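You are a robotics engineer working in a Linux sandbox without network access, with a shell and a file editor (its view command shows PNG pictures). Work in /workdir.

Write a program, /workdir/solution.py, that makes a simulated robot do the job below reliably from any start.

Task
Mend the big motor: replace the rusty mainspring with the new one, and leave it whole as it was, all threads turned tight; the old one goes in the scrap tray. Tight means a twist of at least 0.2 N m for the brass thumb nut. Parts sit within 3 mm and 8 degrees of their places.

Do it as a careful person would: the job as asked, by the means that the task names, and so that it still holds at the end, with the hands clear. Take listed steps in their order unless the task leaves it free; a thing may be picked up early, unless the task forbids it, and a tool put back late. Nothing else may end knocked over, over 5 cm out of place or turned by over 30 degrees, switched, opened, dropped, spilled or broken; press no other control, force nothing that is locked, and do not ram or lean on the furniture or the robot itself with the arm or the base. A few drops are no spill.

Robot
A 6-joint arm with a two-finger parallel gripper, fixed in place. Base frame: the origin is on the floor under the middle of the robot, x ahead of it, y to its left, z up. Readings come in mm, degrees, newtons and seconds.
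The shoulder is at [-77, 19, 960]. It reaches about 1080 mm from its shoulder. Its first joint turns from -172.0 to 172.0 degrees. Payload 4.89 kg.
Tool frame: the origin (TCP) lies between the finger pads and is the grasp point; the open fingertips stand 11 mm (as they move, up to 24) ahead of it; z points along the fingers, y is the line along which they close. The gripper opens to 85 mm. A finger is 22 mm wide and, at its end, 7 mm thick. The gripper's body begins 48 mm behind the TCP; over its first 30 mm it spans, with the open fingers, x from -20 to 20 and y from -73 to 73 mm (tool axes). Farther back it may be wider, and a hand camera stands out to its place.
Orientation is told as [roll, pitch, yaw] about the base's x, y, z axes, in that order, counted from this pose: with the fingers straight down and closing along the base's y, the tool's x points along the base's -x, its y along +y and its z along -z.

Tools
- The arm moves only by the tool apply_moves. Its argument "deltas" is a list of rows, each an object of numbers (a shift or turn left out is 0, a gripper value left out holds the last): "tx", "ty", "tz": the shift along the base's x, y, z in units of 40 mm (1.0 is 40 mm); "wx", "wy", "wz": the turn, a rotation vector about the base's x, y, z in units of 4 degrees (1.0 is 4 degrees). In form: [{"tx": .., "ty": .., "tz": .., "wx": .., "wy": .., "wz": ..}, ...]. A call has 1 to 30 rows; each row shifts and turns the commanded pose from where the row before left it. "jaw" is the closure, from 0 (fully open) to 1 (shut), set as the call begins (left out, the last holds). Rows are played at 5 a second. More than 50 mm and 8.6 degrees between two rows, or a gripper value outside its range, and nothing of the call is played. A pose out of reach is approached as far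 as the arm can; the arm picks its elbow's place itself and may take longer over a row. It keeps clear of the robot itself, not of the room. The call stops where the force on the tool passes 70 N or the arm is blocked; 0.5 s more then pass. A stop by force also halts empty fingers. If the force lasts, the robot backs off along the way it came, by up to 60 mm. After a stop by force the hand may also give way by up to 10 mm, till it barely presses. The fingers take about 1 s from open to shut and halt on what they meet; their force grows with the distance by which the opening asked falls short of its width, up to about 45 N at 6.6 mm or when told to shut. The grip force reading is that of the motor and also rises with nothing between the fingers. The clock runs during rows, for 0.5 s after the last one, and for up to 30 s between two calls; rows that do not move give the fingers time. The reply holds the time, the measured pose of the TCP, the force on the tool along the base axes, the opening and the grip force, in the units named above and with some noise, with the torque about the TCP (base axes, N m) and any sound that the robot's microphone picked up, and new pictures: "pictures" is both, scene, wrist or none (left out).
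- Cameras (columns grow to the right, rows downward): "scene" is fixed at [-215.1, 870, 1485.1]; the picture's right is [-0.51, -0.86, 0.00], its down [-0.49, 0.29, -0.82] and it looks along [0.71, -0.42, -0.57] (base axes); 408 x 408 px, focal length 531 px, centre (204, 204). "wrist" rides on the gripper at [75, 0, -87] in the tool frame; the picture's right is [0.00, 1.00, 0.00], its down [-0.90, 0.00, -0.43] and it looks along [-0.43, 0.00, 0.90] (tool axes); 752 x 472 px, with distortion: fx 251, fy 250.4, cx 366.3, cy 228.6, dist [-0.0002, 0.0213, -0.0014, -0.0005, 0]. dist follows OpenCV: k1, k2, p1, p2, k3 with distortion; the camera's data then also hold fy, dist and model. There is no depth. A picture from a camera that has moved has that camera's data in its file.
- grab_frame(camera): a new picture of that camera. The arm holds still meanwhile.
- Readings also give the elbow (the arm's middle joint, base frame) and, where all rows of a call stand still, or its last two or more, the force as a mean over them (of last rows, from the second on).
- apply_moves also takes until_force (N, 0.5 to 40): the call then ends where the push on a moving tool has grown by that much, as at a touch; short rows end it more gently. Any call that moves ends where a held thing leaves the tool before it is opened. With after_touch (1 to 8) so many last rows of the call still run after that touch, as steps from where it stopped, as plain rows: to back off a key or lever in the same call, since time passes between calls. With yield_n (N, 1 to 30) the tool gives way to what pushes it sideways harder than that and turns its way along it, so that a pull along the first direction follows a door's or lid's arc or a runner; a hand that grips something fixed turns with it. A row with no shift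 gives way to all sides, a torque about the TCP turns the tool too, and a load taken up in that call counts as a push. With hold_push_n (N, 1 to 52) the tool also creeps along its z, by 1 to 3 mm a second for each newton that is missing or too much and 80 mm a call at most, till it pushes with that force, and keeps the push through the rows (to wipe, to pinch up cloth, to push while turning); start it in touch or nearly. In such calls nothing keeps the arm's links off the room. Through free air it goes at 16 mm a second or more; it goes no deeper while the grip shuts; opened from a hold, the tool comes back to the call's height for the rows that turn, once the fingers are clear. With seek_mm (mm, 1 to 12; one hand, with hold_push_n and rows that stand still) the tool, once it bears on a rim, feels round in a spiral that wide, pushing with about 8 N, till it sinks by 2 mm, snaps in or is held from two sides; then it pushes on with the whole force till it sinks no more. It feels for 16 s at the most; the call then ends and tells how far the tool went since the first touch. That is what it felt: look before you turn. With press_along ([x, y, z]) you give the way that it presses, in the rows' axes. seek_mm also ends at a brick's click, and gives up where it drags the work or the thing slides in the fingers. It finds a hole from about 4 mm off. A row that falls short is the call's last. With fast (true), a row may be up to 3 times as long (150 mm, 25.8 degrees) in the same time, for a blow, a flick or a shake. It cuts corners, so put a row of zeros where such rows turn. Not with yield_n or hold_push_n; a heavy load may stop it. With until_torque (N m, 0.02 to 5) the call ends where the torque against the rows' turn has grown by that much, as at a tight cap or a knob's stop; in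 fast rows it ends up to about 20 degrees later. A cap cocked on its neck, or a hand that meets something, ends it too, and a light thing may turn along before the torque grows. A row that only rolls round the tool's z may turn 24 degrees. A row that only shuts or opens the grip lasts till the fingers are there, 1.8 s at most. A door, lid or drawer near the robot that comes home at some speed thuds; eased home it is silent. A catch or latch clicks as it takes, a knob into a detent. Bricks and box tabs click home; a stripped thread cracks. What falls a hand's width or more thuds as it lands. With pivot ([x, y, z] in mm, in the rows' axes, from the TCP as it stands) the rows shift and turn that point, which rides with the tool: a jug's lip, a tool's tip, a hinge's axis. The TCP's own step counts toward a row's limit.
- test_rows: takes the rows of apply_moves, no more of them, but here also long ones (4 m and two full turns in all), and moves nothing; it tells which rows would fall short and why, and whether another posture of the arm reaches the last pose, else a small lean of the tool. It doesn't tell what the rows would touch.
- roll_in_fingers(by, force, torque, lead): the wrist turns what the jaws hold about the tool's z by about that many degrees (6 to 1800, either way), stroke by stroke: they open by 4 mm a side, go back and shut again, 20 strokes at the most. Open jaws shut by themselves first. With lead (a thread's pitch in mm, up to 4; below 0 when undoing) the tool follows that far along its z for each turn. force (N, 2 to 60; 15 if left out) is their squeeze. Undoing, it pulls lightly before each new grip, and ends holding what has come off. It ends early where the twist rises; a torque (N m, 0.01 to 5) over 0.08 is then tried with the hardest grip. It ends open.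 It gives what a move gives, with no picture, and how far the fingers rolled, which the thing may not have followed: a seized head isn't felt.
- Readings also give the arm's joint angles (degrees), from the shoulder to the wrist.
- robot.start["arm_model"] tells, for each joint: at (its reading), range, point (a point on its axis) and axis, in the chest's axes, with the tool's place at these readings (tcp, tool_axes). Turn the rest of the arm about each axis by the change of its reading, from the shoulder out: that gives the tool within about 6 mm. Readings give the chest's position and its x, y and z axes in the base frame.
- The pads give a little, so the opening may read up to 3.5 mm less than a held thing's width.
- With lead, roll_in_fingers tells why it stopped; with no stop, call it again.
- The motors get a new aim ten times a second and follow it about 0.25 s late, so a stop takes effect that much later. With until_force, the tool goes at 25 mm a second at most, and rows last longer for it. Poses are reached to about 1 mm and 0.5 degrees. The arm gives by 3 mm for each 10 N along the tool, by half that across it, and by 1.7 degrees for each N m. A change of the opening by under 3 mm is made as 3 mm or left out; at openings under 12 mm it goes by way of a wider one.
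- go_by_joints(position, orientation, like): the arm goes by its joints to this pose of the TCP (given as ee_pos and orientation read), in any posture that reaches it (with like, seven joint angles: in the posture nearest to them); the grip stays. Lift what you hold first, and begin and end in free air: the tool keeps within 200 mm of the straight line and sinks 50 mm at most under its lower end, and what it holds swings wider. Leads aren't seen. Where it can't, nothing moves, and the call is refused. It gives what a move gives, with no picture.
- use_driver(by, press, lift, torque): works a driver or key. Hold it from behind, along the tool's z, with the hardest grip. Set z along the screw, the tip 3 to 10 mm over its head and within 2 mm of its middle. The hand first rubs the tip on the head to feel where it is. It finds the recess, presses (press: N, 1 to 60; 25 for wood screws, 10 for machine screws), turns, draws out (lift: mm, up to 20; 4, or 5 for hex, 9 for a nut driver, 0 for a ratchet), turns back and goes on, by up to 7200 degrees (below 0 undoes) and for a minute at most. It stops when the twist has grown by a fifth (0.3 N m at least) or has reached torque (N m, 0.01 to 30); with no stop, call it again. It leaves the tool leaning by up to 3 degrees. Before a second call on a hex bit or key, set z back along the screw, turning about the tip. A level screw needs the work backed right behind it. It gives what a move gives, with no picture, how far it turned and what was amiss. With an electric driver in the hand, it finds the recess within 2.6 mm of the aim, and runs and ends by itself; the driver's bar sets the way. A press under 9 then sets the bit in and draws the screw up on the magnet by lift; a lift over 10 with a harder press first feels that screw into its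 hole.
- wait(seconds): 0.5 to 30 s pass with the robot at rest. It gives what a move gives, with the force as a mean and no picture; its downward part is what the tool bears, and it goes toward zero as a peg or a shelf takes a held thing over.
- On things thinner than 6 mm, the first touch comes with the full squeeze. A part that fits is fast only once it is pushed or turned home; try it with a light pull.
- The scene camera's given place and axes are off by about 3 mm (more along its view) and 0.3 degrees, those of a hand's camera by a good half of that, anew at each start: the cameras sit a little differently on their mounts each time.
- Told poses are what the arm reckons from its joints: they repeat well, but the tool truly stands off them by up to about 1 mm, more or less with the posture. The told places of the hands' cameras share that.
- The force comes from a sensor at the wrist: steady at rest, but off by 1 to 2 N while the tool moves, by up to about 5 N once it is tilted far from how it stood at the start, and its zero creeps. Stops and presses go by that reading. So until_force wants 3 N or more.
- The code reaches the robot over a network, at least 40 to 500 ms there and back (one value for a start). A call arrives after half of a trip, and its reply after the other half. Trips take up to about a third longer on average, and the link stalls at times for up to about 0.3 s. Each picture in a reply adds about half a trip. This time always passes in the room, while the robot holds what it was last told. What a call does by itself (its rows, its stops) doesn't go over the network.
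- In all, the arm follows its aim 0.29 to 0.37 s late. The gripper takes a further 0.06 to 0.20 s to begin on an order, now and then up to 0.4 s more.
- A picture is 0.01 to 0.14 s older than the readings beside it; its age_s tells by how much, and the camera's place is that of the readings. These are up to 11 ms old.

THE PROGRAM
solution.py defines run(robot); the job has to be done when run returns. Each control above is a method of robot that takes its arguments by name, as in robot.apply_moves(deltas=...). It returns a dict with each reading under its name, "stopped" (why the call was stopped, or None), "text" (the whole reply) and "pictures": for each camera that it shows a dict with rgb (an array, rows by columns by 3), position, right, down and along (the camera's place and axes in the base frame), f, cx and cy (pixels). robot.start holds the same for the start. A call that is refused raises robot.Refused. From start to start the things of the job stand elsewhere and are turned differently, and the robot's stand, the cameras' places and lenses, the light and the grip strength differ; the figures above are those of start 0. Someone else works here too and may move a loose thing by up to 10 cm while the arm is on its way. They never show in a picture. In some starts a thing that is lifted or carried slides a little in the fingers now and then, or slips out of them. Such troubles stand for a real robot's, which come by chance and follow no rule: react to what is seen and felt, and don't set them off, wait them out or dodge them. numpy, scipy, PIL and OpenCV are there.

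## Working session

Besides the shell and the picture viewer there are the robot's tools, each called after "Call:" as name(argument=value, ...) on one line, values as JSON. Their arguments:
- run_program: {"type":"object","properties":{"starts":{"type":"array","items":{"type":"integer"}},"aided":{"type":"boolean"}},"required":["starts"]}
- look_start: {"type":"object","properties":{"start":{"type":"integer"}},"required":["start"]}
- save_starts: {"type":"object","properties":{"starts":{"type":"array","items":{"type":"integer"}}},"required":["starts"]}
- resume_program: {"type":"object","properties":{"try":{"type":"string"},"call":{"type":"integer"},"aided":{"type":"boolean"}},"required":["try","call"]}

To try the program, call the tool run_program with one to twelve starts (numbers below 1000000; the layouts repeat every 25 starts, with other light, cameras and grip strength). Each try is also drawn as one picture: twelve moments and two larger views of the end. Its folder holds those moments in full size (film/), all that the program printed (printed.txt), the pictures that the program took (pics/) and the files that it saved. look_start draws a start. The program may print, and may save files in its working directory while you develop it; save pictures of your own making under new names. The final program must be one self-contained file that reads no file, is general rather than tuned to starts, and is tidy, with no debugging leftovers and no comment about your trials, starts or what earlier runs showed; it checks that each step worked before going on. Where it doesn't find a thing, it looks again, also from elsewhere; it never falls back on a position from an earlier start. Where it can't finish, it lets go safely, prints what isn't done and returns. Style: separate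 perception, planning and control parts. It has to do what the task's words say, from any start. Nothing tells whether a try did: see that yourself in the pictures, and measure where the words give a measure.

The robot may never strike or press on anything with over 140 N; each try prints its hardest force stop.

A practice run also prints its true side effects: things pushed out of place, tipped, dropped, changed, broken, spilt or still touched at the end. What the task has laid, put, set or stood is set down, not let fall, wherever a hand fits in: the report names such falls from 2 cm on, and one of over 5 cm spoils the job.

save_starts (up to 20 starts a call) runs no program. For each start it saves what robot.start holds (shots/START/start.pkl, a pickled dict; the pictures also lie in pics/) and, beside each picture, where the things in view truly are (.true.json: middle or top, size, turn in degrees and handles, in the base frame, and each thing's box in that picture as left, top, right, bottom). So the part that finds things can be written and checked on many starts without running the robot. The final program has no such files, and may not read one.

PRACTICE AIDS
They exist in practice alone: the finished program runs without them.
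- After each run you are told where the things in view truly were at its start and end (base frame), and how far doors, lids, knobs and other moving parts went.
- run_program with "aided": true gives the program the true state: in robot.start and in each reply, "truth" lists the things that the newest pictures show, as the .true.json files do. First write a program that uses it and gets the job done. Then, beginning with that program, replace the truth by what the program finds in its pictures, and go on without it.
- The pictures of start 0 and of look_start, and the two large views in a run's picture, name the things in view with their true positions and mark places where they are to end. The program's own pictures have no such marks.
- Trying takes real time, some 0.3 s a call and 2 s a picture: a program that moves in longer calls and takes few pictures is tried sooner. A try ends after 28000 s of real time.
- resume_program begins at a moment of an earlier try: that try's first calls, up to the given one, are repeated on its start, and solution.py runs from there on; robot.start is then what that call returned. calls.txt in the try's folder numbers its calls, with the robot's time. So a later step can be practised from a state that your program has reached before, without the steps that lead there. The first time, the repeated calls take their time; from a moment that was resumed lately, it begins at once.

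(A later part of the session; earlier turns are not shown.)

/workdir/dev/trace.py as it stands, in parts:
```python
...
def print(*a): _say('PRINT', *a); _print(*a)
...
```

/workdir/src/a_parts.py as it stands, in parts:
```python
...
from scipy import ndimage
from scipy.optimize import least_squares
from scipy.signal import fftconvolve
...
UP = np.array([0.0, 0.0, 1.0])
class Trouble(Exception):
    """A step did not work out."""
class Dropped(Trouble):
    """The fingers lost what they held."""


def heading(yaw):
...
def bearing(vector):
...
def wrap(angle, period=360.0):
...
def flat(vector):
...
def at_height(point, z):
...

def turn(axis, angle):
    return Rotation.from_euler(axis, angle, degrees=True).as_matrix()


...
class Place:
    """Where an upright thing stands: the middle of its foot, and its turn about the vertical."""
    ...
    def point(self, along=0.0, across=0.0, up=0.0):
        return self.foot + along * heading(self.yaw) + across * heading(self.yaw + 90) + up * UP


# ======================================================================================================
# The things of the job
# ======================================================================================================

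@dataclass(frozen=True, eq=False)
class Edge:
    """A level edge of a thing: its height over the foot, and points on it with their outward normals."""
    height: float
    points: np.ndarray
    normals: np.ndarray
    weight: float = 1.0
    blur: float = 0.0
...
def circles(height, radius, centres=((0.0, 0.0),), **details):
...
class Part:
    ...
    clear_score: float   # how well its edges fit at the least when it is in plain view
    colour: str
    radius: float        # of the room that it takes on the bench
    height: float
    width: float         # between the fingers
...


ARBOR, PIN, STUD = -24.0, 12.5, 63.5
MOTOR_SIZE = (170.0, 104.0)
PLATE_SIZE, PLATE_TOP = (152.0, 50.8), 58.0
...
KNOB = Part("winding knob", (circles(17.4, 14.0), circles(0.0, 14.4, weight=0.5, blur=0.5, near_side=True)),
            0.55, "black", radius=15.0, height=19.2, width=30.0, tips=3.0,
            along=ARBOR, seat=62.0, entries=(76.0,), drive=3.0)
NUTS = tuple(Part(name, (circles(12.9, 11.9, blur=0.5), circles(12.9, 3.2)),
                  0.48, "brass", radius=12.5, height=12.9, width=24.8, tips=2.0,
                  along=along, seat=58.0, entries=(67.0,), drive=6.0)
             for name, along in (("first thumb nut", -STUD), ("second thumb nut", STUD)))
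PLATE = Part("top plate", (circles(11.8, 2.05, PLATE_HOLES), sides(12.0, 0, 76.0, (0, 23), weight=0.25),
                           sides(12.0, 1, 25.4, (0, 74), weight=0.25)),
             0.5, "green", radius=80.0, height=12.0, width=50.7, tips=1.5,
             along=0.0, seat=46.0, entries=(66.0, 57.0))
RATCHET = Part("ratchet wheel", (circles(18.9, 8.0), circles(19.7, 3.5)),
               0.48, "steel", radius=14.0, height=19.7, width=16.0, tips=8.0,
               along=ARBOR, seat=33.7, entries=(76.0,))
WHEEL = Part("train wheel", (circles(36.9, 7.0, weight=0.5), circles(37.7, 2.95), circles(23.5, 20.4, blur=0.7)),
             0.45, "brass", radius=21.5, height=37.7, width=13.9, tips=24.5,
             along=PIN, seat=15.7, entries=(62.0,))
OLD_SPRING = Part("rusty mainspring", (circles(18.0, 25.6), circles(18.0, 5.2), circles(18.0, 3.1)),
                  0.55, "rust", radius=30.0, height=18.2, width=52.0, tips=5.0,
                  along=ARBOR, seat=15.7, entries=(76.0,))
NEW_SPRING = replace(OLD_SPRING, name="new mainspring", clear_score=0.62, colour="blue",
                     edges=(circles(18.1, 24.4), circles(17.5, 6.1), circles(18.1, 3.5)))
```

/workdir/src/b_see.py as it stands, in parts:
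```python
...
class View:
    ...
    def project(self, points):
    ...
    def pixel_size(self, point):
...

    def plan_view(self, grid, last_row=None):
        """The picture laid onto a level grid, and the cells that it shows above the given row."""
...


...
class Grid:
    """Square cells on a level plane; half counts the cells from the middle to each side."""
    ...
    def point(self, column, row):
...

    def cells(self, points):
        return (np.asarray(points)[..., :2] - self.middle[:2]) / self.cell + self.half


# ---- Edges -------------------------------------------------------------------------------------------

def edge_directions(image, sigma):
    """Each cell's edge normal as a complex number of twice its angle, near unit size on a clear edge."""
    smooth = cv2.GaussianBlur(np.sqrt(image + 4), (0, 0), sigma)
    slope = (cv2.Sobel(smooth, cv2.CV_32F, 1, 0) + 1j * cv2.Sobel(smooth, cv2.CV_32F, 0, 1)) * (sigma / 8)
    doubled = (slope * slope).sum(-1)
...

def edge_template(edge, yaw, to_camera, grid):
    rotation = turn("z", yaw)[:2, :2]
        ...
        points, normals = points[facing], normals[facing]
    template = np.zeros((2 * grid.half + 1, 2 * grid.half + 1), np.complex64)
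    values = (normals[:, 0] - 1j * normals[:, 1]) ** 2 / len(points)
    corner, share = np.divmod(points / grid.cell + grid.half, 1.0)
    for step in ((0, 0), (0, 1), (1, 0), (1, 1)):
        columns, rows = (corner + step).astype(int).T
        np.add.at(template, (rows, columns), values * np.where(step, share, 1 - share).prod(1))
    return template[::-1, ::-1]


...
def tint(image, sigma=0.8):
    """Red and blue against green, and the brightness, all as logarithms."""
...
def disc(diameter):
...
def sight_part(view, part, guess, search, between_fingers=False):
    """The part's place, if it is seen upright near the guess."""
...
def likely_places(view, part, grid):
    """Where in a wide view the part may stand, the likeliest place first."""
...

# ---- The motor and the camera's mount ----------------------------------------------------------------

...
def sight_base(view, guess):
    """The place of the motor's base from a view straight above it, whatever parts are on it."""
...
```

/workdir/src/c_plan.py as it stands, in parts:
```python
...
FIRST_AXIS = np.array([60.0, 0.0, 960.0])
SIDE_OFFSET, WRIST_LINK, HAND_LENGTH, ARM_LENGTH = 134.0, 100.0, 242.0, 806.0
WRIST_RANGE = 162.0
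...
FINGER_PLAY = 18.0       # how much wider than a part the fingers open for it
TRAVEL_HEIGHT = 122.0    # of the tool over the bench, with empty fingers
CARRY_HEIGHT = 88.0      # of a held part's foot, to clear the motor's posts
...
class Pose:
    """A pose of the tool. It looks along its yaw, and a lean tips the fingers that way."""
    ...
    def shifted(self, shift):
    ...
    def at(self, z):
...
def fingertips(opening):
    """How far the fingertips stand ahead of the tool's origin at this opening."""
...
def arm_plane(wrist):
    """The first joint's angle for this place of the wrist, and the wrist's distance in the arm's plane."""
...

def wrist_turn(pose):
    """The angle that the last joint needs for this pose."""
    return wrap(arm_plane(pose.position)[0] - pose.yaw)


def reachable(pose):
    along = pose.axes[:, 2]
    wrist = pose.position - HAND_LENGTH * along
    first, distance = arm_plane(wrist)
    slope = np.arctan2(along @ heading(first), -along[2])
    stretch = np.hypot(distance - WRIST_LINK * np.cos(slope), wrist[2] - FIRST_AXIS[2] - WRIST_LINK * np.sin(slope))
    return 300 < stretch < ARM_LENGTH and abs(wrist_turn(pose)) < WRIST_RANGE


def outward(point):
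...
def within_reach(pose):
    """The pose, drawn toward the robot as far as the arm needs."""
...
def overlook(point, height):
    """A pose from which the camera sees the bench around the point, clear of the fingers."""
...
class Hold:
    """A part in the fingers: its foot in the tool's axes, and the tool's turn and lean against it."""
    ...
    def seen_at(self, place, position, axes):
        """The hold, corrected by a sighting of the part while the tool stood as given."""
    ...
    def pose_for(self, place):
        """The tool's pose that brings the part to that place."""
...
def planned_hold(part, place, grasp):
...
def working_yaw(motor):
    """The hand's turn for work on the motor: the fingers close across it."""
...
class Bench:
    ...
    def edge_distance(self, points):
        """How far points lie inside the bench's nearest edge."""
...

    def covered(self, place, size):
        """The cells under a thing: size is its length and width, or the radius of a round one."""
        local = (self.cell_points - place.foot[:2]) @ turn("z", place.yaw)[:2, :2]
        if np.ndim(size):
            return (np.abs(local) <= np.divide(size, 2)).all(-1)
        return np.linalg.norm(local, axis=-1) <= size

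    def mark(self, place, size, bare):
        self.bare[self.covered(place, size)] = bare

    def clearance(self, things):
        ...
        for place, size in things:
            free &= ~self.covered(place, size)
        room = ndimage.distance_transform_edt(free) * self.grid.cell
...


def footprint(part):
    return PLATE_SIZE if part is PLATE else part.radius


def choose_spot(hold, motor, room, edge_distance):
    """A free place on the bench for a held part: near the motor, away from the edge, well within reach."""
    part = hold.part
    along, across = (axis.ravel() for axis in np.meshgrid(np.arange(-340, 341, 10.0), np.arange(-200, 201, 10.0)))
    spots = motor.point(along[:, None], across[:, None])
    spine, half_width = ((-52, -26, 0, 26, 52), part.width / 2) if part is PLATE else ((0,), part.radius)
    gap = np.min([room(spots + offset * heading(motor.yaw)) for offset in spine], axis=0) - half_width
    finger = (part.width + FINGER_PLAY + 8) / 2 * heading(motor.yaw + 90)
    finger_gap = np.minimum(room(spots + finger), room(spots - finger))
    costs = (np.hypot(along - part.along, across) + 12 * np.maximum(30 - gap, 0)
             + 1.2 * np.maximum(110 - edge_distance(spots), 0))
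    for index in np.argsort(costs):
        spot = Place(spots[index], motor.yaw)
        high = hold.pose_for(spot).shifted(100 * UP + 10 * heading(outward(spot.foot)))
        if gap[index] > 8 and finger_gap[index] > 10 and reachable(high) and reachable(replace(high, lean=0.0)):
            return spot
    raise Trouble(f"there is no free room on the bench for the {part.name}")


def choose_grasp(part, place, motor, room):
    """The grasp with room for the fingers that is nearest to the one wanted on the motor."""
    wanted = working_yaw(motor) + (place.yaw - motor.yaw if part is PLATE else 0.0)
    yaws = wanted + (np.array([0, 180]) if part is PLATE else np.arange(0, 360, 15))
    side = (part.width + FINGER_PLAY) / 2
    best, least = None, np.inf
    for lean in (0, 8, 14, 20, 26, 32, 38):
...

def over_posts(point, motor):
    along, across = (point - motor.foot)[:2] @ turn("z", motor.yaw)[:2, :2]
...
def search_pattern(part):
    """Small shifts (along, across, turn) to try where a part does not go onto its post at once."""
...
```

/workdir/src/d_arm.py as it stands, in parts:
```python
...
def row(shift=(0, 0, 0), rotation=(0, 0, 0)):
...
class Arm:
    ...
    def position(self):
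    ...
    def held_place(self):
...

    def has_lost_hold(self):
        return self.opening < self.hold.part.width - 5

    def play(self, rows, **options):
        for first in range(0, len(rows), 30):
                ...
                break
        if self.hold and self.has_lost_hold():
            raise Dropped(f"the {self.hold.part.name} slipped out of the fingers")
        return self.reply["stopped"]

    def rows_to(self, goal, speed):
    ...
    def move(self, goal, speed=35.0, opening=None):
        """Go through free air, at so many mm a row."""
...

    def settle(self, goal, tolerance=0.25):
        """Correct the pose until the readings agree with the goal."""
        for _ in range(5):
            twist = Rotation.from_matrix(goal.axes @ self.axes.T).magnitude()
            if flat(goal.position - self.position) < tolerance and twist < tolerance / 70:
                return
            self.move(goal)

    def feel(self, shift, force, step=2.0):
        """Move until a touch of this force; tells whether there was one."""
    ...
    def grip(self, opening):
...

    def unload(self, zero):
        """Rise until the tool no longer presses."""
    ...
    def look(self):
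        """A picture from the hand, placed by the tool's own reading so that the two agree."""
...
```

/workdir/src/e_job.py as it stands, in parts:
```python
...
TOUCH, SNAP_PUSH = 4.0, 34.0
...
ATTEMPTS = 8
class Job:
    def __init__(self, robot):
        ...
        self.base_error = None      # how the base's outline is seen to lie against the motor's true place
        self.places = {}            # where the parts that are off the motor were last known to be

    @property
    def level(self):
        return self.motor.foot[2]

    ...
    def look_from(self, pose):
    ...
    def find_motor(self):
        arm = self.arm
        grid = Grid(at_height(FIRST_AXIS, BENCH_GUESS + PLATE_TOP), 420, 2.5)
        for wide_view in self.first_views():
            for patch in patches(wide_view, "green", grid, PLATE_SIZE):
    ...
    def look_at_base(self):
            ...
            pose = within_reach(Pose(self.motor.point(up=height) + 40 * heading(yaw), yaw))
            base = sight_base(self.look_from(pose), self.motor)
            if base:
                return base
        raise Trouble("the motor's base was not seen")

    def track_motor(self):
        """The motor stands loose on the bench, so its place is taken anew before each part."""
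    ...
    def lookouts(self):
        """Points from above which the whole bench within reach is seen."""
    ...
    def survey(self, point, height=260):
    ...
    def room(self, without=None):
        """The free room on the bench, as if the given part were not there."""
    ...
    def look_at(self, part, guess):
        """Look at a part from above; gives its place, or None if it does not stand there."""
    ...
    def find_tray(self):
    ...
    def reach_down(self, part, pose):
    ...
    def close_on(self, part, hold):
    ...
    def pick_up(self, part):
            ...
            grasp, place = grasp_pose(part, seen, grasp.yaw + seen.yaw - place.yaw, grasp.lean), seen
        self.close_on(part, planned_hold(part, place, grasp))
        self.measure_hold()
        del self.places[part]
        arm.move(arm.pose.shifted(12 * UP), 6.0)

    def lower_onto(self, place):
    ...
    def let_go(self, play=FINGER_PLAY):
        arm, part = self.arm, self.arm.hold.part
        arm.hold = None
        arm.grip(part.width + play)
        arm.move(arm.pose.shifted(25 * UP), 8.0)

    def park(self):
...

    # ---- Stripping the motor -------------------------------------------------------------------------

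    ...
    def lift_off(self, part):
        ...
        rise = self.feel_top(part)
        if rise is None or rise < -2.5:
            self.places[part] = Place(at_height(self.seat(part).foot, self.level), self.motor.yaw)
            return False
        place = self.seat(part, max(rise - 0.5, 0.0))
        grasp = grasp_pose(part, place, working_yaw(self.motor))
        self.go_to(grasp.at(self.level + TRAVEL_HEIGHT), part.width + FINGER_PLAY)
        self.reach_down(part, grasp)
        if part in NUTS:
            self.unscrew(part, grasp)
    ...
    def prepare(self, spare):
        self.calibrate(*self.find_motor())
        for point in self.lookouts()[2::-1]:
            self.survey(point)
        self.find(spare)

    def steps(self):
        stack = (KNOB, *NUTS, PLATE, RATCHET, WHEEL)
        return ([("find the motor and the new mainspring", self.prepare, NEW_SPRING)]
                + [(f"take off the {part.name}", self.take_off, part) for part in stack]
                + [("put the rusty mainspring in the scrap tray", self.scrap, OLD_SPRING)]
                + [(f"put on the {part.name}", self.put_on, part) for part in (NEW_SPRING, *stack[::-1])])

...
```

```bash
cd /workdir && cp -r src src_018
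python - <<'E'
def edit(path, pairs):
    s=open(path).read()
    for old,new in pairs:
        assert s.count(old)==1,(path,old[:60],s.count(old))
        s=s.replace(old,new)
    open(path,'w').write(s)

edit('src/a_parts.py',[
('''    """The fingers lost what they held."""
''','''    """The fingers lost a part, at about this place."""

    def __init__(self, part, place):
        super().__init__(f"the {part.name} slipped out of the fingers")
        self.part, self.place = part, place
'''),
('''def turn(axis, angle):''','''def unit(vector):
    return vector / max(np.linalg.norm(vector), 1e-9)


def turn(axis, angle):'''),
('''heading(self.yaw + 90) + up * UP

''','''heading(self.yaw + 90) + up * UP


@dataclass(frozen=True, eq=False)
class Lie:
    """How a round thing lies, upright or not: its middle, and its axis from foot to top."""
    middle: np.ndarray
    axis: np.ndarray

    @property
    def tilt(self):
        return float(np.degrees(np.arctan2(flat(self.axis), self.axis[2])))

'''),
('''    colour: str
''','''    colour: str
    steps: tuple         # of a round part: radius, bottom and top of each cylinder that it is made of
'''),
('''0.55, "black", radius''','''0.55, "black", ((14.4, 0.0, 17.6),), radius'''),
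('''0.48, "brass", radius''','''0.48, "brass", ((12.1, 0.0, 12.9),), radius'''),
('''0.5, "green", radius''','''0.5, "green", (), radius'''),
('''0.48, "steel", radius''','''0.48, "steel", ((13.0, 0.0, 5.8), (7.9, 5.8, 19.4)), radius'''),
('''0.45, "brass", radius''','''0.45, "brass", ((7.5, 0.0, 19.8), (20.8, 19.8, 23.0), (6.9, 23.0, 37.3)), radius'''),
('''0.55, "rust", radius''','''0.55, "rust", ((29.0, 0.0, 3.5), (25.8, 3.5, 18.0)), radius'''),
('''ARBOR, PIN, STUD = -24.0, 12.5, 63.5
''','''ARBOR, PIN, STUD, BORE = -24.0, 12.5, 63.5, 3.1
'''),
])

edit('src/b_see.py',[
('''    def cells(self, points):
        return (np.asarray(points)[..., :2] - self.middle[:2]) / self.cell + self.half
''','''    def cells(self, points):
        return (np.asarray(points)[..., :2] - self.middle[:2]) / self.cell + self.half

    def covered(self, place, size):
        """The cells under a thing: size is its length and width, or the radius of a round one."""
        local = (self.points() - place.foot)[..., :2] @ turn("z", place.yaw)[:2, :2]
        if np.ndim(size):
            return (np.abs(local) <= np.divide(size, 2)).all(-1)
        return np.linalg.norm(local, axis=-1) <= size
'''),
('''    def plan_view(self''','''    def behind(self, point, z):
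        """Where the line of sight through a point meets this height."""
        return self.origin + (point - self.origin) * (z - self.origin[2]) / (point[2] - self.origin[2])

    def plan_view(self'''),
('''def edge_template(edge, yaw, to_camera, grid):''','''def stamp(points, normals, half):
    """A kernel that sums how well edge directions agree with these normals at these offsets, in cells."""
    kernel = np.zeros((2 * half + 1, 2 * half + 1), np.complex64)
    values = agreement_weights(normals)
    corner, share = np.divmod(points + half, 1.0)
    for step in ((0, 0), (0, 1), (1, 0), (1, 1)):
        columns, rows = (corner + step).astype(int).T
        np.add.at(kernel, (rows, columns), values * np.where(step, share, 1 - share).prod(1))
    return kernel[::-1, ::-1]


def agreement_weights(normals):
    """Each normal counts by its length."""
    lengths = np.hypot(*normals.T) + 1e-9
    return (normals[:, 0] - 1j * normals[:, 1]) ** 2 / lengths / lengths.sum()


def edge_template(edge, yaw, to_camera, grid):'''),
('''    template = np.zeros((2 * grid.half + 1, 2 * grid.half + 1), np.complex64)
    values = (normals[:, 0] - 1j * normals[:, 1]) ** 2 / len(points)
    corner, share = np.divmod(points / grid.cell + grid.half, 1.0)
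    for step in ((0, 0), (0, 1), (1, 0), (1, 1)):
        columns, rows = (corner + step).astype(int).T
        np.add.at(template, (rows, columns), values * np.where(step, share, 1 - share).prod(1))
    return template[::-1, ::-1]
''','''    return stamp(points / grid.cell, normals, grid.half)
'''),
('''# ---- The motor and the camera's mount ---''','''# ---- Parts that have fallen --------------------------------------------------------------------------

def new_things(before, after, grid, known):
    """Points at which two views from one pose differ, other than by the known (part, place) pairs."""
    (old, shown), (new, _) = before.plan_view(grid), after.plan_view(grid)
    changed = shown & (np.linalg.norm((tint(new, 1.0) - tint(old, 1.0)) / (0.1, 0.2, 0.7), axis=-1) > 1)
    for part, place in known:
        for height in np.linspace(0, part.height, 3):
            cast = Place(after.behind(place.point(up=height), grid.middle[2]), place.yaw)
            changed &= ~grid.covered(cast, np.add(footprint(part), 5))
    changed = cv2.morphologyEx(changed.astype(np.uint8), cv2.MORPH_OPEN, disc(6 / grid.cell))
    changed = cv2.morphologyEx(changed, cv2.MORPH_CLOSE, disc(12 / grid.cell))
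    _, _, boxes, middles = cv2.connectedComponentsWithStats(changed)
    return [grid.point(*middle) for middle, box in zip(middles[1:], boxes[1:]) if 80 < box[4] * grid.cell ** 2 < 6000]


def outline(part, slant):
    """The edges of a round part that show to an eye on its y side, at this angle from its axis (radians).

    They come as points a millimetre apart, counted from the part's middle, and their directions.
    """
    points, directions = [], []
    rims = [(radius, z) for radius, *ends in part.steps for z in ends]
    for radius, z in rims + [(BORE, 0.0), (BORE, part.steps[-1][2])]:
        angles = np.arange(0, 2 * np.pi, 1 / radius)
        points += [np.column_stack([radius * np.cos(angles), radius * np.sin(angles), z + 0 * angles])]
        directions += [np.column_stack([-np.sin(angles), np.cos(angles), 0 * angles])]
    flanks = [(side * radius, 0, z) for radius, bottom, top in part.steps for side in (-1, 1)
              for z in np.arange(bottom + 0.5, top)]
    points, directions = np.concatenate(points + [flanks]), np.concatenate(directions + [[UP] * len(flanks)])
    x, y, z = points.T
    sine, cosine = np.sin(slant) + 1e-6, np.cos(slant) + 1e-6
    hidden = np.zeros(len(points), bool)
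    for radius, bottom, top in part.steps:
        enter, leave = np.sort([(bottom + 0.2 - z) / cosine, (top - 0.2 - z) / cosine], axis=0)
        nearest = np.clip(-y / sine, np.maximum(enter, 0), leave)
        hidden |= (leave > 0) & (np.hypot(x, y + nearest * sine) < radius - 0.2)
    return points[~hidden] - part.height / 2 * UP, directions[~hidden]


def drawn_outline(view, part, lie):
    """The pixels and normals of a round part's edges in a view."""
    to_eye = unit(view.origin - lie.middle)
    side = unit(np.cross(to_eye + 1e-6, lie.axis))
    axes = np.array([side, np.cross(lie.axis, side), lie.axis])
    points, directions = outline(part, np.arccos(np.clip(to_eye @ lie.axis, -1, 1)))
    pixels = view.project(lie.middle + points @ axes)
    along = view.project(lie.middle + (points + 0.1 * directions) @ axes) - pixels
    return pixels, along[:, ::-1] * (1, -1)


def sphere_points(count):
    heights = 1 - (2 * np.arange(count) + 1) / count
    angles = np.arange(count) * np.pi * (3 - np.sqrt(5))
    return np.column_stack([np.sqrt(1 - heights ** 2) * np.cos(angles), np.sqrt(1 - heights ** 2) * np.sin(angles), heights])


def rough_lies(views, part, middles):
    """For each direction of the part's axis, the best of the given middles: (score, lie) pairs."""
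    around, windows = middles.mean(0), []
    for view in views:
        centre = view.project(around)
        offsets = np.round(view.project(middles) - centre).astype(int)
        reach = np.abs(offsets).max()
        half = int(1.6 * np.hypot(part.radius, part.height / 2) / view.pixel_size(around)) + 3
        crop = cv2.getRectSubPix(view.rgb, (2 * (reach + half) + 1,) * 2, tuple(centre), patchType=cv2.CV_32F)
        windows.append((view, centre, half, edge_directions(crop, 1.5), tuple((offsets + reach).T[::-1])))
    found = []
    for axis in sphere_points(360):
        scores = 0
        for view, centre, half, directions, cells in windows:
            pixels, normals = drawn_outline(view, part, Lie(around, axis))
            scores += fftconvolve(directions, stamp(pixels - centre, normals, half), "valid").real[cells]
        found.append((scores.max(), Lie(middles[np.argmax(scores)], axis)))
    return found


def refine_lie(views, fields, part, rough):
    """The lie near a rough one at which the part's outline fits all views best: a (score, lie) pair."""
    across = np.linalg.svd(rough.axis[None])[2][1:]

    def lie_for(state):
        return Lie(rough.middle + state[:3], unit(rough.axis + state[3:] @ across / 15))

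    def misfit(state):
        total = 0.0
        for view, field in zip(views, fields):
            pixels, normals = drawn_outline(view, part, lie_for(state))
            total -= (ndimage.map_coordinates(field, pixels.T[::-1], order=1) @ agreement_weights(normals)).real
        return total / len(views)

    simplex = np.vstack([np.zeros(5), 1.2 * np.eye(5)])
    best = minimize(misfit, np.zeros(5), method="Nelder-Mead",
                    options={"initial_simplex": simplex, "xatol": 0.1, "fatol": 0.002})
    return -best.fun, lie_for(best.x)


def sight_lie(views, part, line):
    """How a round part lies, if the views show it near a line, given as points from the bench upward."""
    shifts = np.array([(x, y, 0) for x in np.arange(-14, 15, 1.0) for y in np.arange(-14, 15, 1.0)])
    rough = [found for layer in np.array_split(line, 3)
             for found in rough_lies(views, part, (layer[:, None] + shifts).reshape(-1, 3))]
    starts = []
    for _, lie in sorted(rough, key=lambda found: -found[0]):
        if len(starts) < 8 and all(lie.axis @ other.axis < 0.95 for other in starts):
            starts.append(lie)
    fields = [edge_directions(view.rgb.astype(np.float32), 0.9) for view in views]
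    score, lie = max((refine_lie(views, fields, part, start) for start in starts), key=lambda found: found[0])
    return lie if score > 0.36 else None


# ---- The motor and the camera's mount ---'''),
])
edit('src/a_parts.py',[("from scipy.optimize import least_squares","from scipy.optimize import least_squares, minimize"),
('''                     edges=(circles(18.1, 24.4), circles(17.5, 6.1), circles(18.1, 3.5)))
''','''                     edges=(circles(18.1, 24.4), circles(17.5, 6.1), circles(18.1, 3.5)))


def footprint(part):
    return PLATE_SIZE if part is PLATE else part.radius


def underside(part, lie):
    """The height of a round part's lowest point."""
    return lie.middle[2] + min((z - part.height / 2) * lie.axis[2] - radius * flat(lie.axis)
                               for radius, *ends in part.steps for z in ends)

''')])

edit('src/c_plan.py',[
('''def wrist_turn(pose):
    """The angle that the last joint needs for this pose."""
    return wrap(arm_plane(pose.position)[0] - pose.yaw)


def reachable(pose):
    along = pose.axes[:, 2]
    wrist = pose.position - HAND_LENGTH * along
    first, distance = arm_plane(wrist)
    slope = np.arctan2(along @ heading(first), -along[2])
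    stretch = np.hypot(distance - WRIST_LINK * np.cos(slope), wrist[2] - FIRST_AXIS[2] - WRIST_LINK * np.sin(slope))
    return 300 < stretch < ARM_LENGTH and abs(wrist_turn(pose)) < WRIST_RANGE
''','''def posture(pose):
    """For a pose: where the forearm ends in the arm's plane (distance and height), and the last joint's angle."""
    x, y, z = pose.axes.T
    wrist = pose.position - HAND_LENGTH * z
    first, distance = arm_plane(wrist)
    link = unit(np.cross(z, heading(first + 90)))
    forearm = (distance - WRIST_LINK * link @ heading(first), wrist[2] - WRIST_LINK * link[2])
    return forearm, bearing((-link @ x, link @ y))


def wrist_turn(pose):
    return posture(pose)[1]


def reachable(pose):
    (distance, height), last_joint = posture(pose)
    stretch = np.hypot(distance, height - FIRST_AXIS[2])
    return 300 < stretch < ARM_LENGTH and abs(last_joint) < WRIST_RANGE and height > pose.position[2] + 70
'''),
('''    def covered(self, place, size):
        """The cells under a thing: size is its length and width, or the radius of a round one."""
        local = (self.cell_points - place.foot[:2]) @ turn("z", place.yaw)[:2, :2]
        if np.ndim(size):
            return (np.abs(local) <= np.divide(size, 2)).all(-1)
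        return np.linalg.norm(local, axis=-1) <= size

''',''),
('self.bare[self.covered(place, size)] = bare','self.bare[self.grid.covered(place, size)] = bare'),
('free &= ~self.covered(place, size)','free &= ~self.grid.covered(place, size)'),
('''def footprint(part):
    return PLATE_SIZE if part is PLATE else part.radius


''',''),
('''    gap = np.min([room(spots + offset * heading(motor.yaw)) for offset in spine], axis=0) - half_width
''','''    gap = np.min([room(spots + offset * heading(motor.yaw)) for offset in spine], axis=0) - half_width
    if hold.lean < -30:
        behind = [room(spots + offset * heading(motor.yaw + hold.twist)) for offset in (40, 70, 100)]
        gap = np.minimum(gap, np.min(behind, axis=0) - 12)
'''),
('''def over_posts(point, motor):''','''def stray_grasps(part, lie, motor, room):
    """Ways to take a fallen part by its widest step and to hold it as upright as the hand's lean allows.

    They come as (pose, hold) pairs, the best first.
    """
    radius, bottom, top = max(part.steps)
    centre = lie.middle + ((bottom + top) / 2 - part.height / 2) * lie.axis
    ways = []
    for yaw in np.arange(0, 360, 15.0):
        for lean in (0, 12, 25):
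            pose = Pose(centre, yaw, lean)
            along = pose.axes[:, 2]
            depth = min(7.0, (centre[2] - underside(part, lie) - 1.5 - 11 * flat(along)) / -along[2])
            pose = pose.shifted((depth - fingertips(2 * radius)) * along)
            if depth < -1 or not (reachable(pose) and reachable(pose.at(motor.foot[2] + TRAVEL_HEIGHT))):
                continue
            hold, tilt = righting_hold(part, lie, pose, working_yaw(motor) - motor.yaw)
            hand = Place(centre, yaw)
            fingers = [hand.point(x, sign * (radius + y)) for x in (-9, 9) for y in (8, 16) for sign in (-1, 1)]
            bulk = [hand.point(0, sign * (radius + y)) for sign in (-1, 1) for y in (12, 38)]
            bulk += [pose.position - 100 * heading(yaw)] if lean else []
            crowding = np.maximum(5 - room(fingers), 0).sum() + 10 * sum(over_posts(point, motor) for point in bulk)
            cost = 2 * crowding + max(tilt - 10, 0) + 200 * abs(lie.axis @ pose.axes[:, 1]) + 0.4 * lean
            ways.append((cost, pose, hold))
    if not ways:
        raise Trouble(f"the {part.name} is out of reach")
    return [way[1:] for way in sorted(ways, key=lambda way: way[0])]


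def righting_hold(part, lie, grasp, twist):
    """The hold that brings a part grasped so nearest to upright, and the tilt that is left.

    Its foot is the lowest point of part and fingertips, under the part's middle.
    """
    def carried(pose):
        rotation = pose.axes @ grasp.axes.T
        return Lie(pose.position + rotation @ (lie.middle - grasp.position), rotation @ lie.axis)

    pose = min((replace(grasp, lean=lean) for lean in np.arange(-60, 26, 5.0)),
               key=lambda pose: carried(pose).tilt + 0.1 * abs(pose.lean))
    along = pose.axes[:, 2]
    tips = pose.position[2] + fingertips(2 * max(part.steps)[0]) * along[2] - 11 * flat(along)
    foot = at_height(carried(pose).middle, min(tips, underside(part, carried(pose))))
    return Hold(part, (foot - pose.position) @ pose.axes, twist, pose.lean), carried(pose).tilt


def over_posts(point, motor):'''),
])

edit('src/d_arm.py',[
('''    def has_lost_hold(self):
        return self.opening < self.hold.part.width - 5

''',''),
('''        if self.hold and self.has_lost_hold():
            raise Dropped(f"the {self.hold.part.name} slipped out of the fingers")
        return self.reply["stopped"]
''','''        stopped = self.reply["stopped"]
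        if self.hold and (self.opening < self.hold.part.width - 5 or "left the tool" in (stopped or "")):
            dropped = Dropped(self.hold.part, self.held_place)
            self.release(dropped.part.width + FINGER_PLAY)
            raise dropped
        return stopped
'''),
('''    def settle(self, goal, tolerance=0.25):
        """Correct the pose until the readings agree with the goal."""
        for _ in range(5):
            twist = Rotation.from_matrix(goal.axes @ self.axes.T).magnitude()
            if flat(goal.position - self.position) < tolerance and twist < tolerance / 70:
                return
            self.move(goal)
''','''    def settle(self, goal, tolerance=0.35):
        """Go closely to a pose. Each move lands a little off anew, so a miss is corrected only in part."""
        for _ in range(4):
            miss = goal.position - self.position
            twist = Rotation.from_matrix(goal.axes @ self.axes.T).as_rotvec(degrees=True)
            worst = max(flat(miss), abs(miss[2]) / 2, np.linalg.norm(twist))
            if worst < tolerance:
                return
            if worst > 1.2:
                self.move(goal)
            else:
                self.play([row(0.6 * miss, 0.6 * twist), row()])
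'''),
('''    def unload(self''','''    def release(self, opening):
        self.hold = None
        self.grip(opening)

    def unload(self'''),
])
E
grep -n "def \|^class" src/e_job.py
```

```text
13:class Job:
14:    def __init__(self, robot):
21:    def level(self):
24:    def seat(self, part, rise=0.0):
27:    def go_to(self, pose, opening=None):
34:    def look_from(self, pose):
40:    def first_views(self):
48:    def find_motor(self):
64:    def calibrate(self, first_view, motor):
81:    def look_at_base(self):
90:    def track_motor(self):
98:    def lookouts(self):
103:    def survey(self, point, height=260):
109:    def room(self, without=None):
115:    def look_at(self, part, guess):
122:    def guesses(self, part):
134:    def find(self, part):
142:    def find_tray(self):
152:    def feel_top(self, part, margin=5.0):
166:    def reach_down(self, part, pose):
173:    def close_on(self, part, hold):
181:    def measure_hold(self):
191:    def pick_up(self, part):
211:    def lower_onto(self, place):
218:    def let_go(self, play=FINGER_PLAY):
224:    def park(self):
235:    def recover(self):
251:    def persist(self, step, part):
263:    def unscrew(self, nut, grasp):
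271:    def lift_off(self, part):
294:    def take_off(self, part):
299:    def scrap(self, part):
314:    def thread_onto_post(self, part):
332:    def screw_down(self, nut):
343:    def tighten(self, nut, grasp):
356:    def press_home(self):
363:    def put_on(self, part):
388:    def prepare(self, spare):
394:    def steps(self):
401:    def withdraw(self):
407:def run(robot):
```

```bash
cd /workdir && cat > ed.py <<'E'
def edit(path, pairs):
    s=open(path).read()
    for old,new in pairs:
        assert s.count(old)==1,(path,old[:60],s.count(old))
        s=s.replace(old,new)
    open(path,'w').write(s)
def swap(path, start, end, new):
    s=open(path).read(); assert s.count(start)==1,(start,s.count(start))
    a=s.index(start); b=s.index(end,a+1) if end else len(s)
    open(path,'w').write(s[:a]+new+s[b:])
E
python - <<'E'
from ed import *
swap('src/c_plan.py','def choose_spot(','def choose_grasp(','''def choose_spot(hold, motor, room, edge_distance):
    """A free place on the bench for a held part: near the motor, away from the edge, well within reach."""
    part = hold.part
    along, across = (axis.ravel() for axis in np.meshgrid(np.arange(-340, 341, 10.0), np.arange(-200, 201, 10.0)))
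    spots = motor.point(along[:, None], across[:, None])
    spine, half_width = ((-52, -26, 0, 26, 52), part.width / 2) if part is PLATE else ((0,), part.radius)
    gap = np.min([room(spots + offset * heading(motor.yaw)) for offset in spine], axis=0) - half_width
    finger = (part.width + FINGER_PLAY + 8) / 2 * heading(motor.yaw + 90)
    finger_gap = np.minimum(room(spots + finger), room(spots - finger))
    costs = (np.hypot(along - part.along, across) + 12 * np.maximum(30 - gap, 0)
             + 1.2 * np.maximum(110 - edge_distance(spots), 0))
    for margin in (8, 2):
        for yaw in (motor.yaw, motor.yaw + 180):
            free = (gap > margin) & (finger_gap > margin + 2)
            for offset in (40, 70, 100) if hold.lean < -30 else ():
                free &= room(spots + offset * heading(yaw + hold.twist)) > 14 + 2 * margin
            for foot in spots[free][np.argsort(costs[free])]:
                low = hold.pose_for(Place(foot + 10 * heading(outward(foot)), yaw))
                high = low.shifted(100 * UP)
                if reachable(low) and reachable(high) and reachable(replace(high, lean=0.0)):
                    return Place(foot, yaw)
    raise Trouble(f"there is no free room on the bench for the {part.name}")


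''')
edit('src/b_see.py',[('''    shifts = np.array([(x, y, 0) for x in np.arange(-14, 15, 1.0) for y in np.arange(-14, 15, 1.0)])
''','''    span = np.arange(-1, 1.01, 0.05) * (10 + 0.6 * part.radius)
    shifts = np.array([(x, y, 0) for x in span for y in span])
''')])
edit('src/a_parts.py',[('''circles(18.1, 3.5)))

''','''circles(18.1, 3.5)))
STACK = (KNOB, *NUTS, PLATE, RATCHET, WHEEL)    # what has to come off to get at the mainspring, in that order

''')])
J='src/e_job.py'
edit(J,[
('''class Job:
''','''@dataclass(frozen=True, eq=False)
class Record:
    """A view to compare later ones with: its pose, and where the parts were at the time."""
    pose: Pose
    view: View
    places: dict


class Job:
'''),
('''were last known to be
''','''were last known to be
        self.fallen = set()         # parts that were dropped and have not been seen standing since
        self.records = []           # the latest view of the motor, then wide views of the bench
        self.failed_grasps = 0
'''),
('''    def go_to(self''','''    def whereabouts(self):
        return {part: self.places.get(part, self.seat(part)) for part in (*STACK, OLD_SPRING, NEW_SPRING)}

    def go_to(self'''),
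('''            base = sight_base(self.look_from(pose), self.motor)
            if base:
                return base
''','''            view = self.look_from(pose)
            base = sight_base(view, self.motor)
            if base:
                if not self.fallen:
                    self.records[:1] = [Record(pose, view, self.whereabouts())]
                return base
'''),
('''    def survey(self, point, height=260):
        view = self.look_from(overlook(at_height(point, self.level), height))
''','''    def survey(self, pose):
        view = self.look_from(pose)
'''),
])
swap(J,'    def guesses(self, part):','    def find_tray(','''    def upright_guesses(self, part, points):
        """Where the part may stand, as seen from above these points."""
        taken = [place.foot for other, place in self.places.items() if other is not part]
        for point in (at_height(point, self.level) for point in points):
            found = likely_places(self.survey(overlook(point, 170)), part, Grid(point, 280, 0.8))
            for guess in [guess for guess in found if all(flat(guess.foot - foot) > 12 for foot in taken)][:3]:
                taken.append(guess.foot)
                yield guess

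    def guesses(self, part):
        """Where a part may stand: where it was left, near there, where it has fallen, or anywhere."""
        last = self.places.get(part)
        if last and part not in self.fallen:
            yield last
            yield from self.upright_guesses(part, [last.foot])
        if last and part is not PLATE:
            yield from self.round_up(part)
        yield from self.upright_guesses(part, ([last.foot] if last else []) + self.lookouts())

    def find(self, part):
        for guess in self.guesses(part):
            place = self.look_at(part, guess)
            if place:
                self.places[part] = place
                self.fallen.discard(part)
                return place
        raise Trouble(f"the {part.name} was not found")

''')
swap(J,'    def close_on(self','    def pick_up(','''    def close_on(self, hold, widest=0.0):
        arm, part = self.arm, hold.part
        arm.grip(0)
        if not part.width - 3 < arm.opening < max(part.width, widest) + 3:
            arm.grip(max(part.width, arm.opening) + FINGER_PLAY)
            raise Trouble(f"the fingers did not close on the {part.name}")
        arm.hold = hold

    def measure_hold(self):
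        """See where the held part sits; gives how far that is from where it was thought to be, if it shows."""
        arm = self.arm
        view, thought = arm.look(), arm.held_place
        seen = sight_part(view, arm.hold.part, thought, 5.0, between_fingers=True)
        if seen is None:
            return 0.0
        arm.hold = arm.hold.seen_at(seen, arm.position, arm.axes)
        return flat(seen.foot - thought.foot)

''')
edit(J,[
('''        self.close_on(part, planned_hold(part, place, grasp))
        self.measure_hold()
        del self.places[part]
        arm.move(arm.pose.shifted(12 * UP), 6.0)
''','''        self.close_on(planned_hold(part, place, grasp))
        askew = self.measure_hold() > 2.2
        del self.places[part]
        arm.move(arm.pose.shifted(12 * UP), 6.0)
        if askew:
            raise Trouble(f"the {part.name} sits askew in the fingers")
'''),
('self.close_on(part, planned_hold(part, place, grasp))','self.close_on(planned_hold(part, place, grasp))'),
('''        arm, part = self.arm, self.arm.hold.part
        arm.hold = None
        arm.grip(part.width + play)
''','''        arm = self.arm
        arm.release(arm.opening + play)
'''),
('''            arm.hold = None
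            arm.grip(part.width + FINGER_PLAY)
            raise''','''            arm.release(part.width + FINGER_PLAY)
            raise'''),
('''        if rise is None or rise < -2.5:
            self.places[part] = Place(at_height(self.seat(part).foot, self.level), self.motor.yaw)
            return False
''','''        if rise is None or rise < -2.5:
            felt_at = self.motor
            self.track_motor()
            if flat(self.motor.foot - felt_at.foot) > 3:
                raise Trouble("the motor has been moved")
            self.mark_fallen(part, self.seat(part))
            return False
'''),
])
swap(J,'    def recover(self):','    # ---- Stripping','''    # ---- Troubles ------------------------------------------------------------------------------------

    def persist(self, step, part):
        for attempts_left in reversed(range(ATTEMPTS)):
            try:
                return step(part)
            except Trouble as trouble:
                if not attempts_left:
                    raise
                print(f"{trouble}; trying again")
                self.recover(trouble)

    def recover(self, trouble=None):
        """After a trouble: put down what is still held, note what has fallen, and come away."""
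        arm = self.arm
        try:
            if arm.hold:
                self.park()
        except Dropped as dropped:
            print(dropped)
            trouble = dropped
        if isinstance(trouble, Dropped) and flat(trouble.place.foot - self.seat(trouble.part).foot) > 6:
            self.mark_fallen(trouble.part, trouble.place)
        if self.motor and arm.position[2] < self.level + TRAVEL_HEIGHT:
            arm.move(within_reach(arm.pose.at(self.level + TRAVEL_HEIGHT)), 15.0)

    def mark_fallen(self, part, place):
        self.places[part] = Place(at_height(place.foot, self.level), place.yaw)
        self.fallen.add(part)

    def sight_lines(self, part):
        """Lines of sight to things that have turned up since the views on record, as points along them."""
        now, last = self.whereabouts(), self.places[part].foot
        for record in self.records:
            moved = [other for other in now if flat(now[other].foot - record.places[other].foot) > 3]
            known = [(other, places[other]) for other in moved if other is not part for places in (now, record.places)]
            view = self.look_from(record.pose)
            points = new_things(record.view, view, Grid(self.motor.point(up=12), 360, 1.2),
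                                known + [(part, self.seat(part))])
            for point in sorted(points, key=lambda point: flat(point - last))[:3]:
                yield np.array([view.behind(point, self.level + height) for height in np.arange(4, 85, 1.5)])

    def find_stray(self, part):
        """How a part lies that is not where it was left, from three close views of each new thing."""
        for line in self.sight_lines(part):
            above = at_height(line[len(line) // 4], self.level + TRAVEL_HEIGHT)
            views = [self.look_from(within_reach(Pose(above, outward(above) + swing))) for swing in (110, 0, -110)]
            lie = sight_lie(views, part, line)
            if lie:
                return lie
        return None

    def round_up(self, part):
        """Find a stray part and have it stand upright on the bench; yields its place if that works out."""
        for _ in range(4):
            lie = self.find_stray(part)
            if lie is None:
                return
            self.mark_fallen(part, Place(lie.middle))
            if lie.tilt < 7 and abs(lie.middle[2] - part.height / 2 - self.level) < 2.5:
                yield self.places[part]
                return
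            self.stand_up(part, lie)

    def stand_up(self, part, lie):
        """Take a part as it lies, and set it down on a free spot as nearly upright as the hand can."""
        arm, width = self.arm, 2 * max(part.steps)[0]
        ways = stray_grasps(part, lie, self.motor, self.room(without=part))
        grasp, hold = ways[3 * self.failed_grasps % len(ways)]
        self.failed_grasps += 1
        self.go_to(grasp.at(self.level + TRAVEL_HEIGHT), width + 14)
        self.reach_down(part, grasp)
        self.close_on(hold, width + 2)
        self.failed_grasps = 0
        del self.places[part]
        if arm.feel((self.level + CARRY_HEIGHT - underside(part, lie)) * UP, 12.0, 3.0):
            arm.release(width + 14)
            self.mark_fallen(part, Place(lie.middle))
            raise Trouble(f"the {part.name} is caught")
        self.park()

''')
swap(J,'    def thread_onto_post(','    def screw_down(','''    def thread_onto_post(self, part):
        """Lower the held part onto its post until it comes to rest.

        Where it lands on the post's tip the hand feels about; where it binds the hand gives way.
        """
        arm, seat, zero = self.arm, self.seat(part), self.arm.force
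        stops = [self.level + entry + 3 for entry in part.entries]
        shifts = search_pattern(part)
        for _ in range(len(shifts)):
            along, across, twist = shifts.pop(0)
            for start, end in zip(stops, stops[1:] + [seat.foot[2] - 6]):
                arm.settle(arm.hold.pose_for(Place(at_height(seat.point(along, across), start), seat.yaw + twist)))
                if arm.feel((end - arm.held_place.foot[2]) * UP, TOUCH + 1, 2.0):
                    break
            rise = arm.held_place.foot[2] - seat.foot[2]
            if rise < part.drive - 4.5:
                break
            if rise < part.drive + 1.5:
                return
            stops = [seat.foot[2] + rise + 2.5]
            arm.move(arm.pose.shifted(2.5 * UP))
            push = arm.force - zero
            if flat(push) > 2:
                seat = Place(at_height(arm.held_place.foot + 0.2 * push, seat.foot[2]), seat.yaw + twist)
                shifts.insert(0, (0.0, 0.0, 0.0))
        raise Trouble(f"the {part.name} does not go onto its post")

''')
edit(J,[('''        for point in self.lookouts()[2::-1]:
            self.survey(point)
        self.find(spare)
''','''        poses = [overlook(point, 260) for point in self.lookouts()[2::-1]]
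        views = [self.survey(pose) for pose in poses]
        self.find(spare)
        self.records[1:] = [Record(pose, view, self.whereabouts()) for pose, view in zip(poses, views)][::-1]
'''),
('''        stack = (KNOB, *NUTS, PLATE, RATCHET, WHEEL)
''',''),
('for part in stack]','for part in STACK]'),('*stack[::-1]','*STACK[::-1]'),
])
E
cat dev/rec.py build.sh; grep -h "feel .* 5.00 2.00) True" runs/018_start2[1-5]/trace.txt | awk '{print $(NF-3)}' | tr '\n' ' '
```

```text
import pickle, time
class Rec:
    def __init__(s, robot):
        s.r = robot; s.start = robot.start; s.Refused = robot.Refused; s.log = [('start', {}, robot.start)]; s.truth = {}
    def __getattr__(s, name):
        def call(**kw):
            r = getattr(s.r, name)(**kw); s.log.append((name, kw, r)); return r
        return call
    def save(s, **extra):
        pickle.dump(dict(log=s.log, **extra), open('out.pkl', 'wb'))
#!/bin/bash
cd /workdir; cat src/[a-e]_*.py > solution.py
if [ -n "$1" ]; then cat dev/rec.py >> solution.py; for f in "$@"; do cat dev/$f.py >> solution.py; done; fi
python3 -m py_compile solution.py
818.1 777.6 776.7 795.2 807.3 825.2 825.2 824.6 776.3 777.2 795.1 806.9 824.6 824.0 823.7 776.8 821.0 785.9 776.8 794.6 806.6 824.0 823.9 823.4 777.4 776.9 794.4 806.8 824.1 825.2 823.8 776.6 776.5 794.8 807.2 824.9 824.3 824.5 
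```

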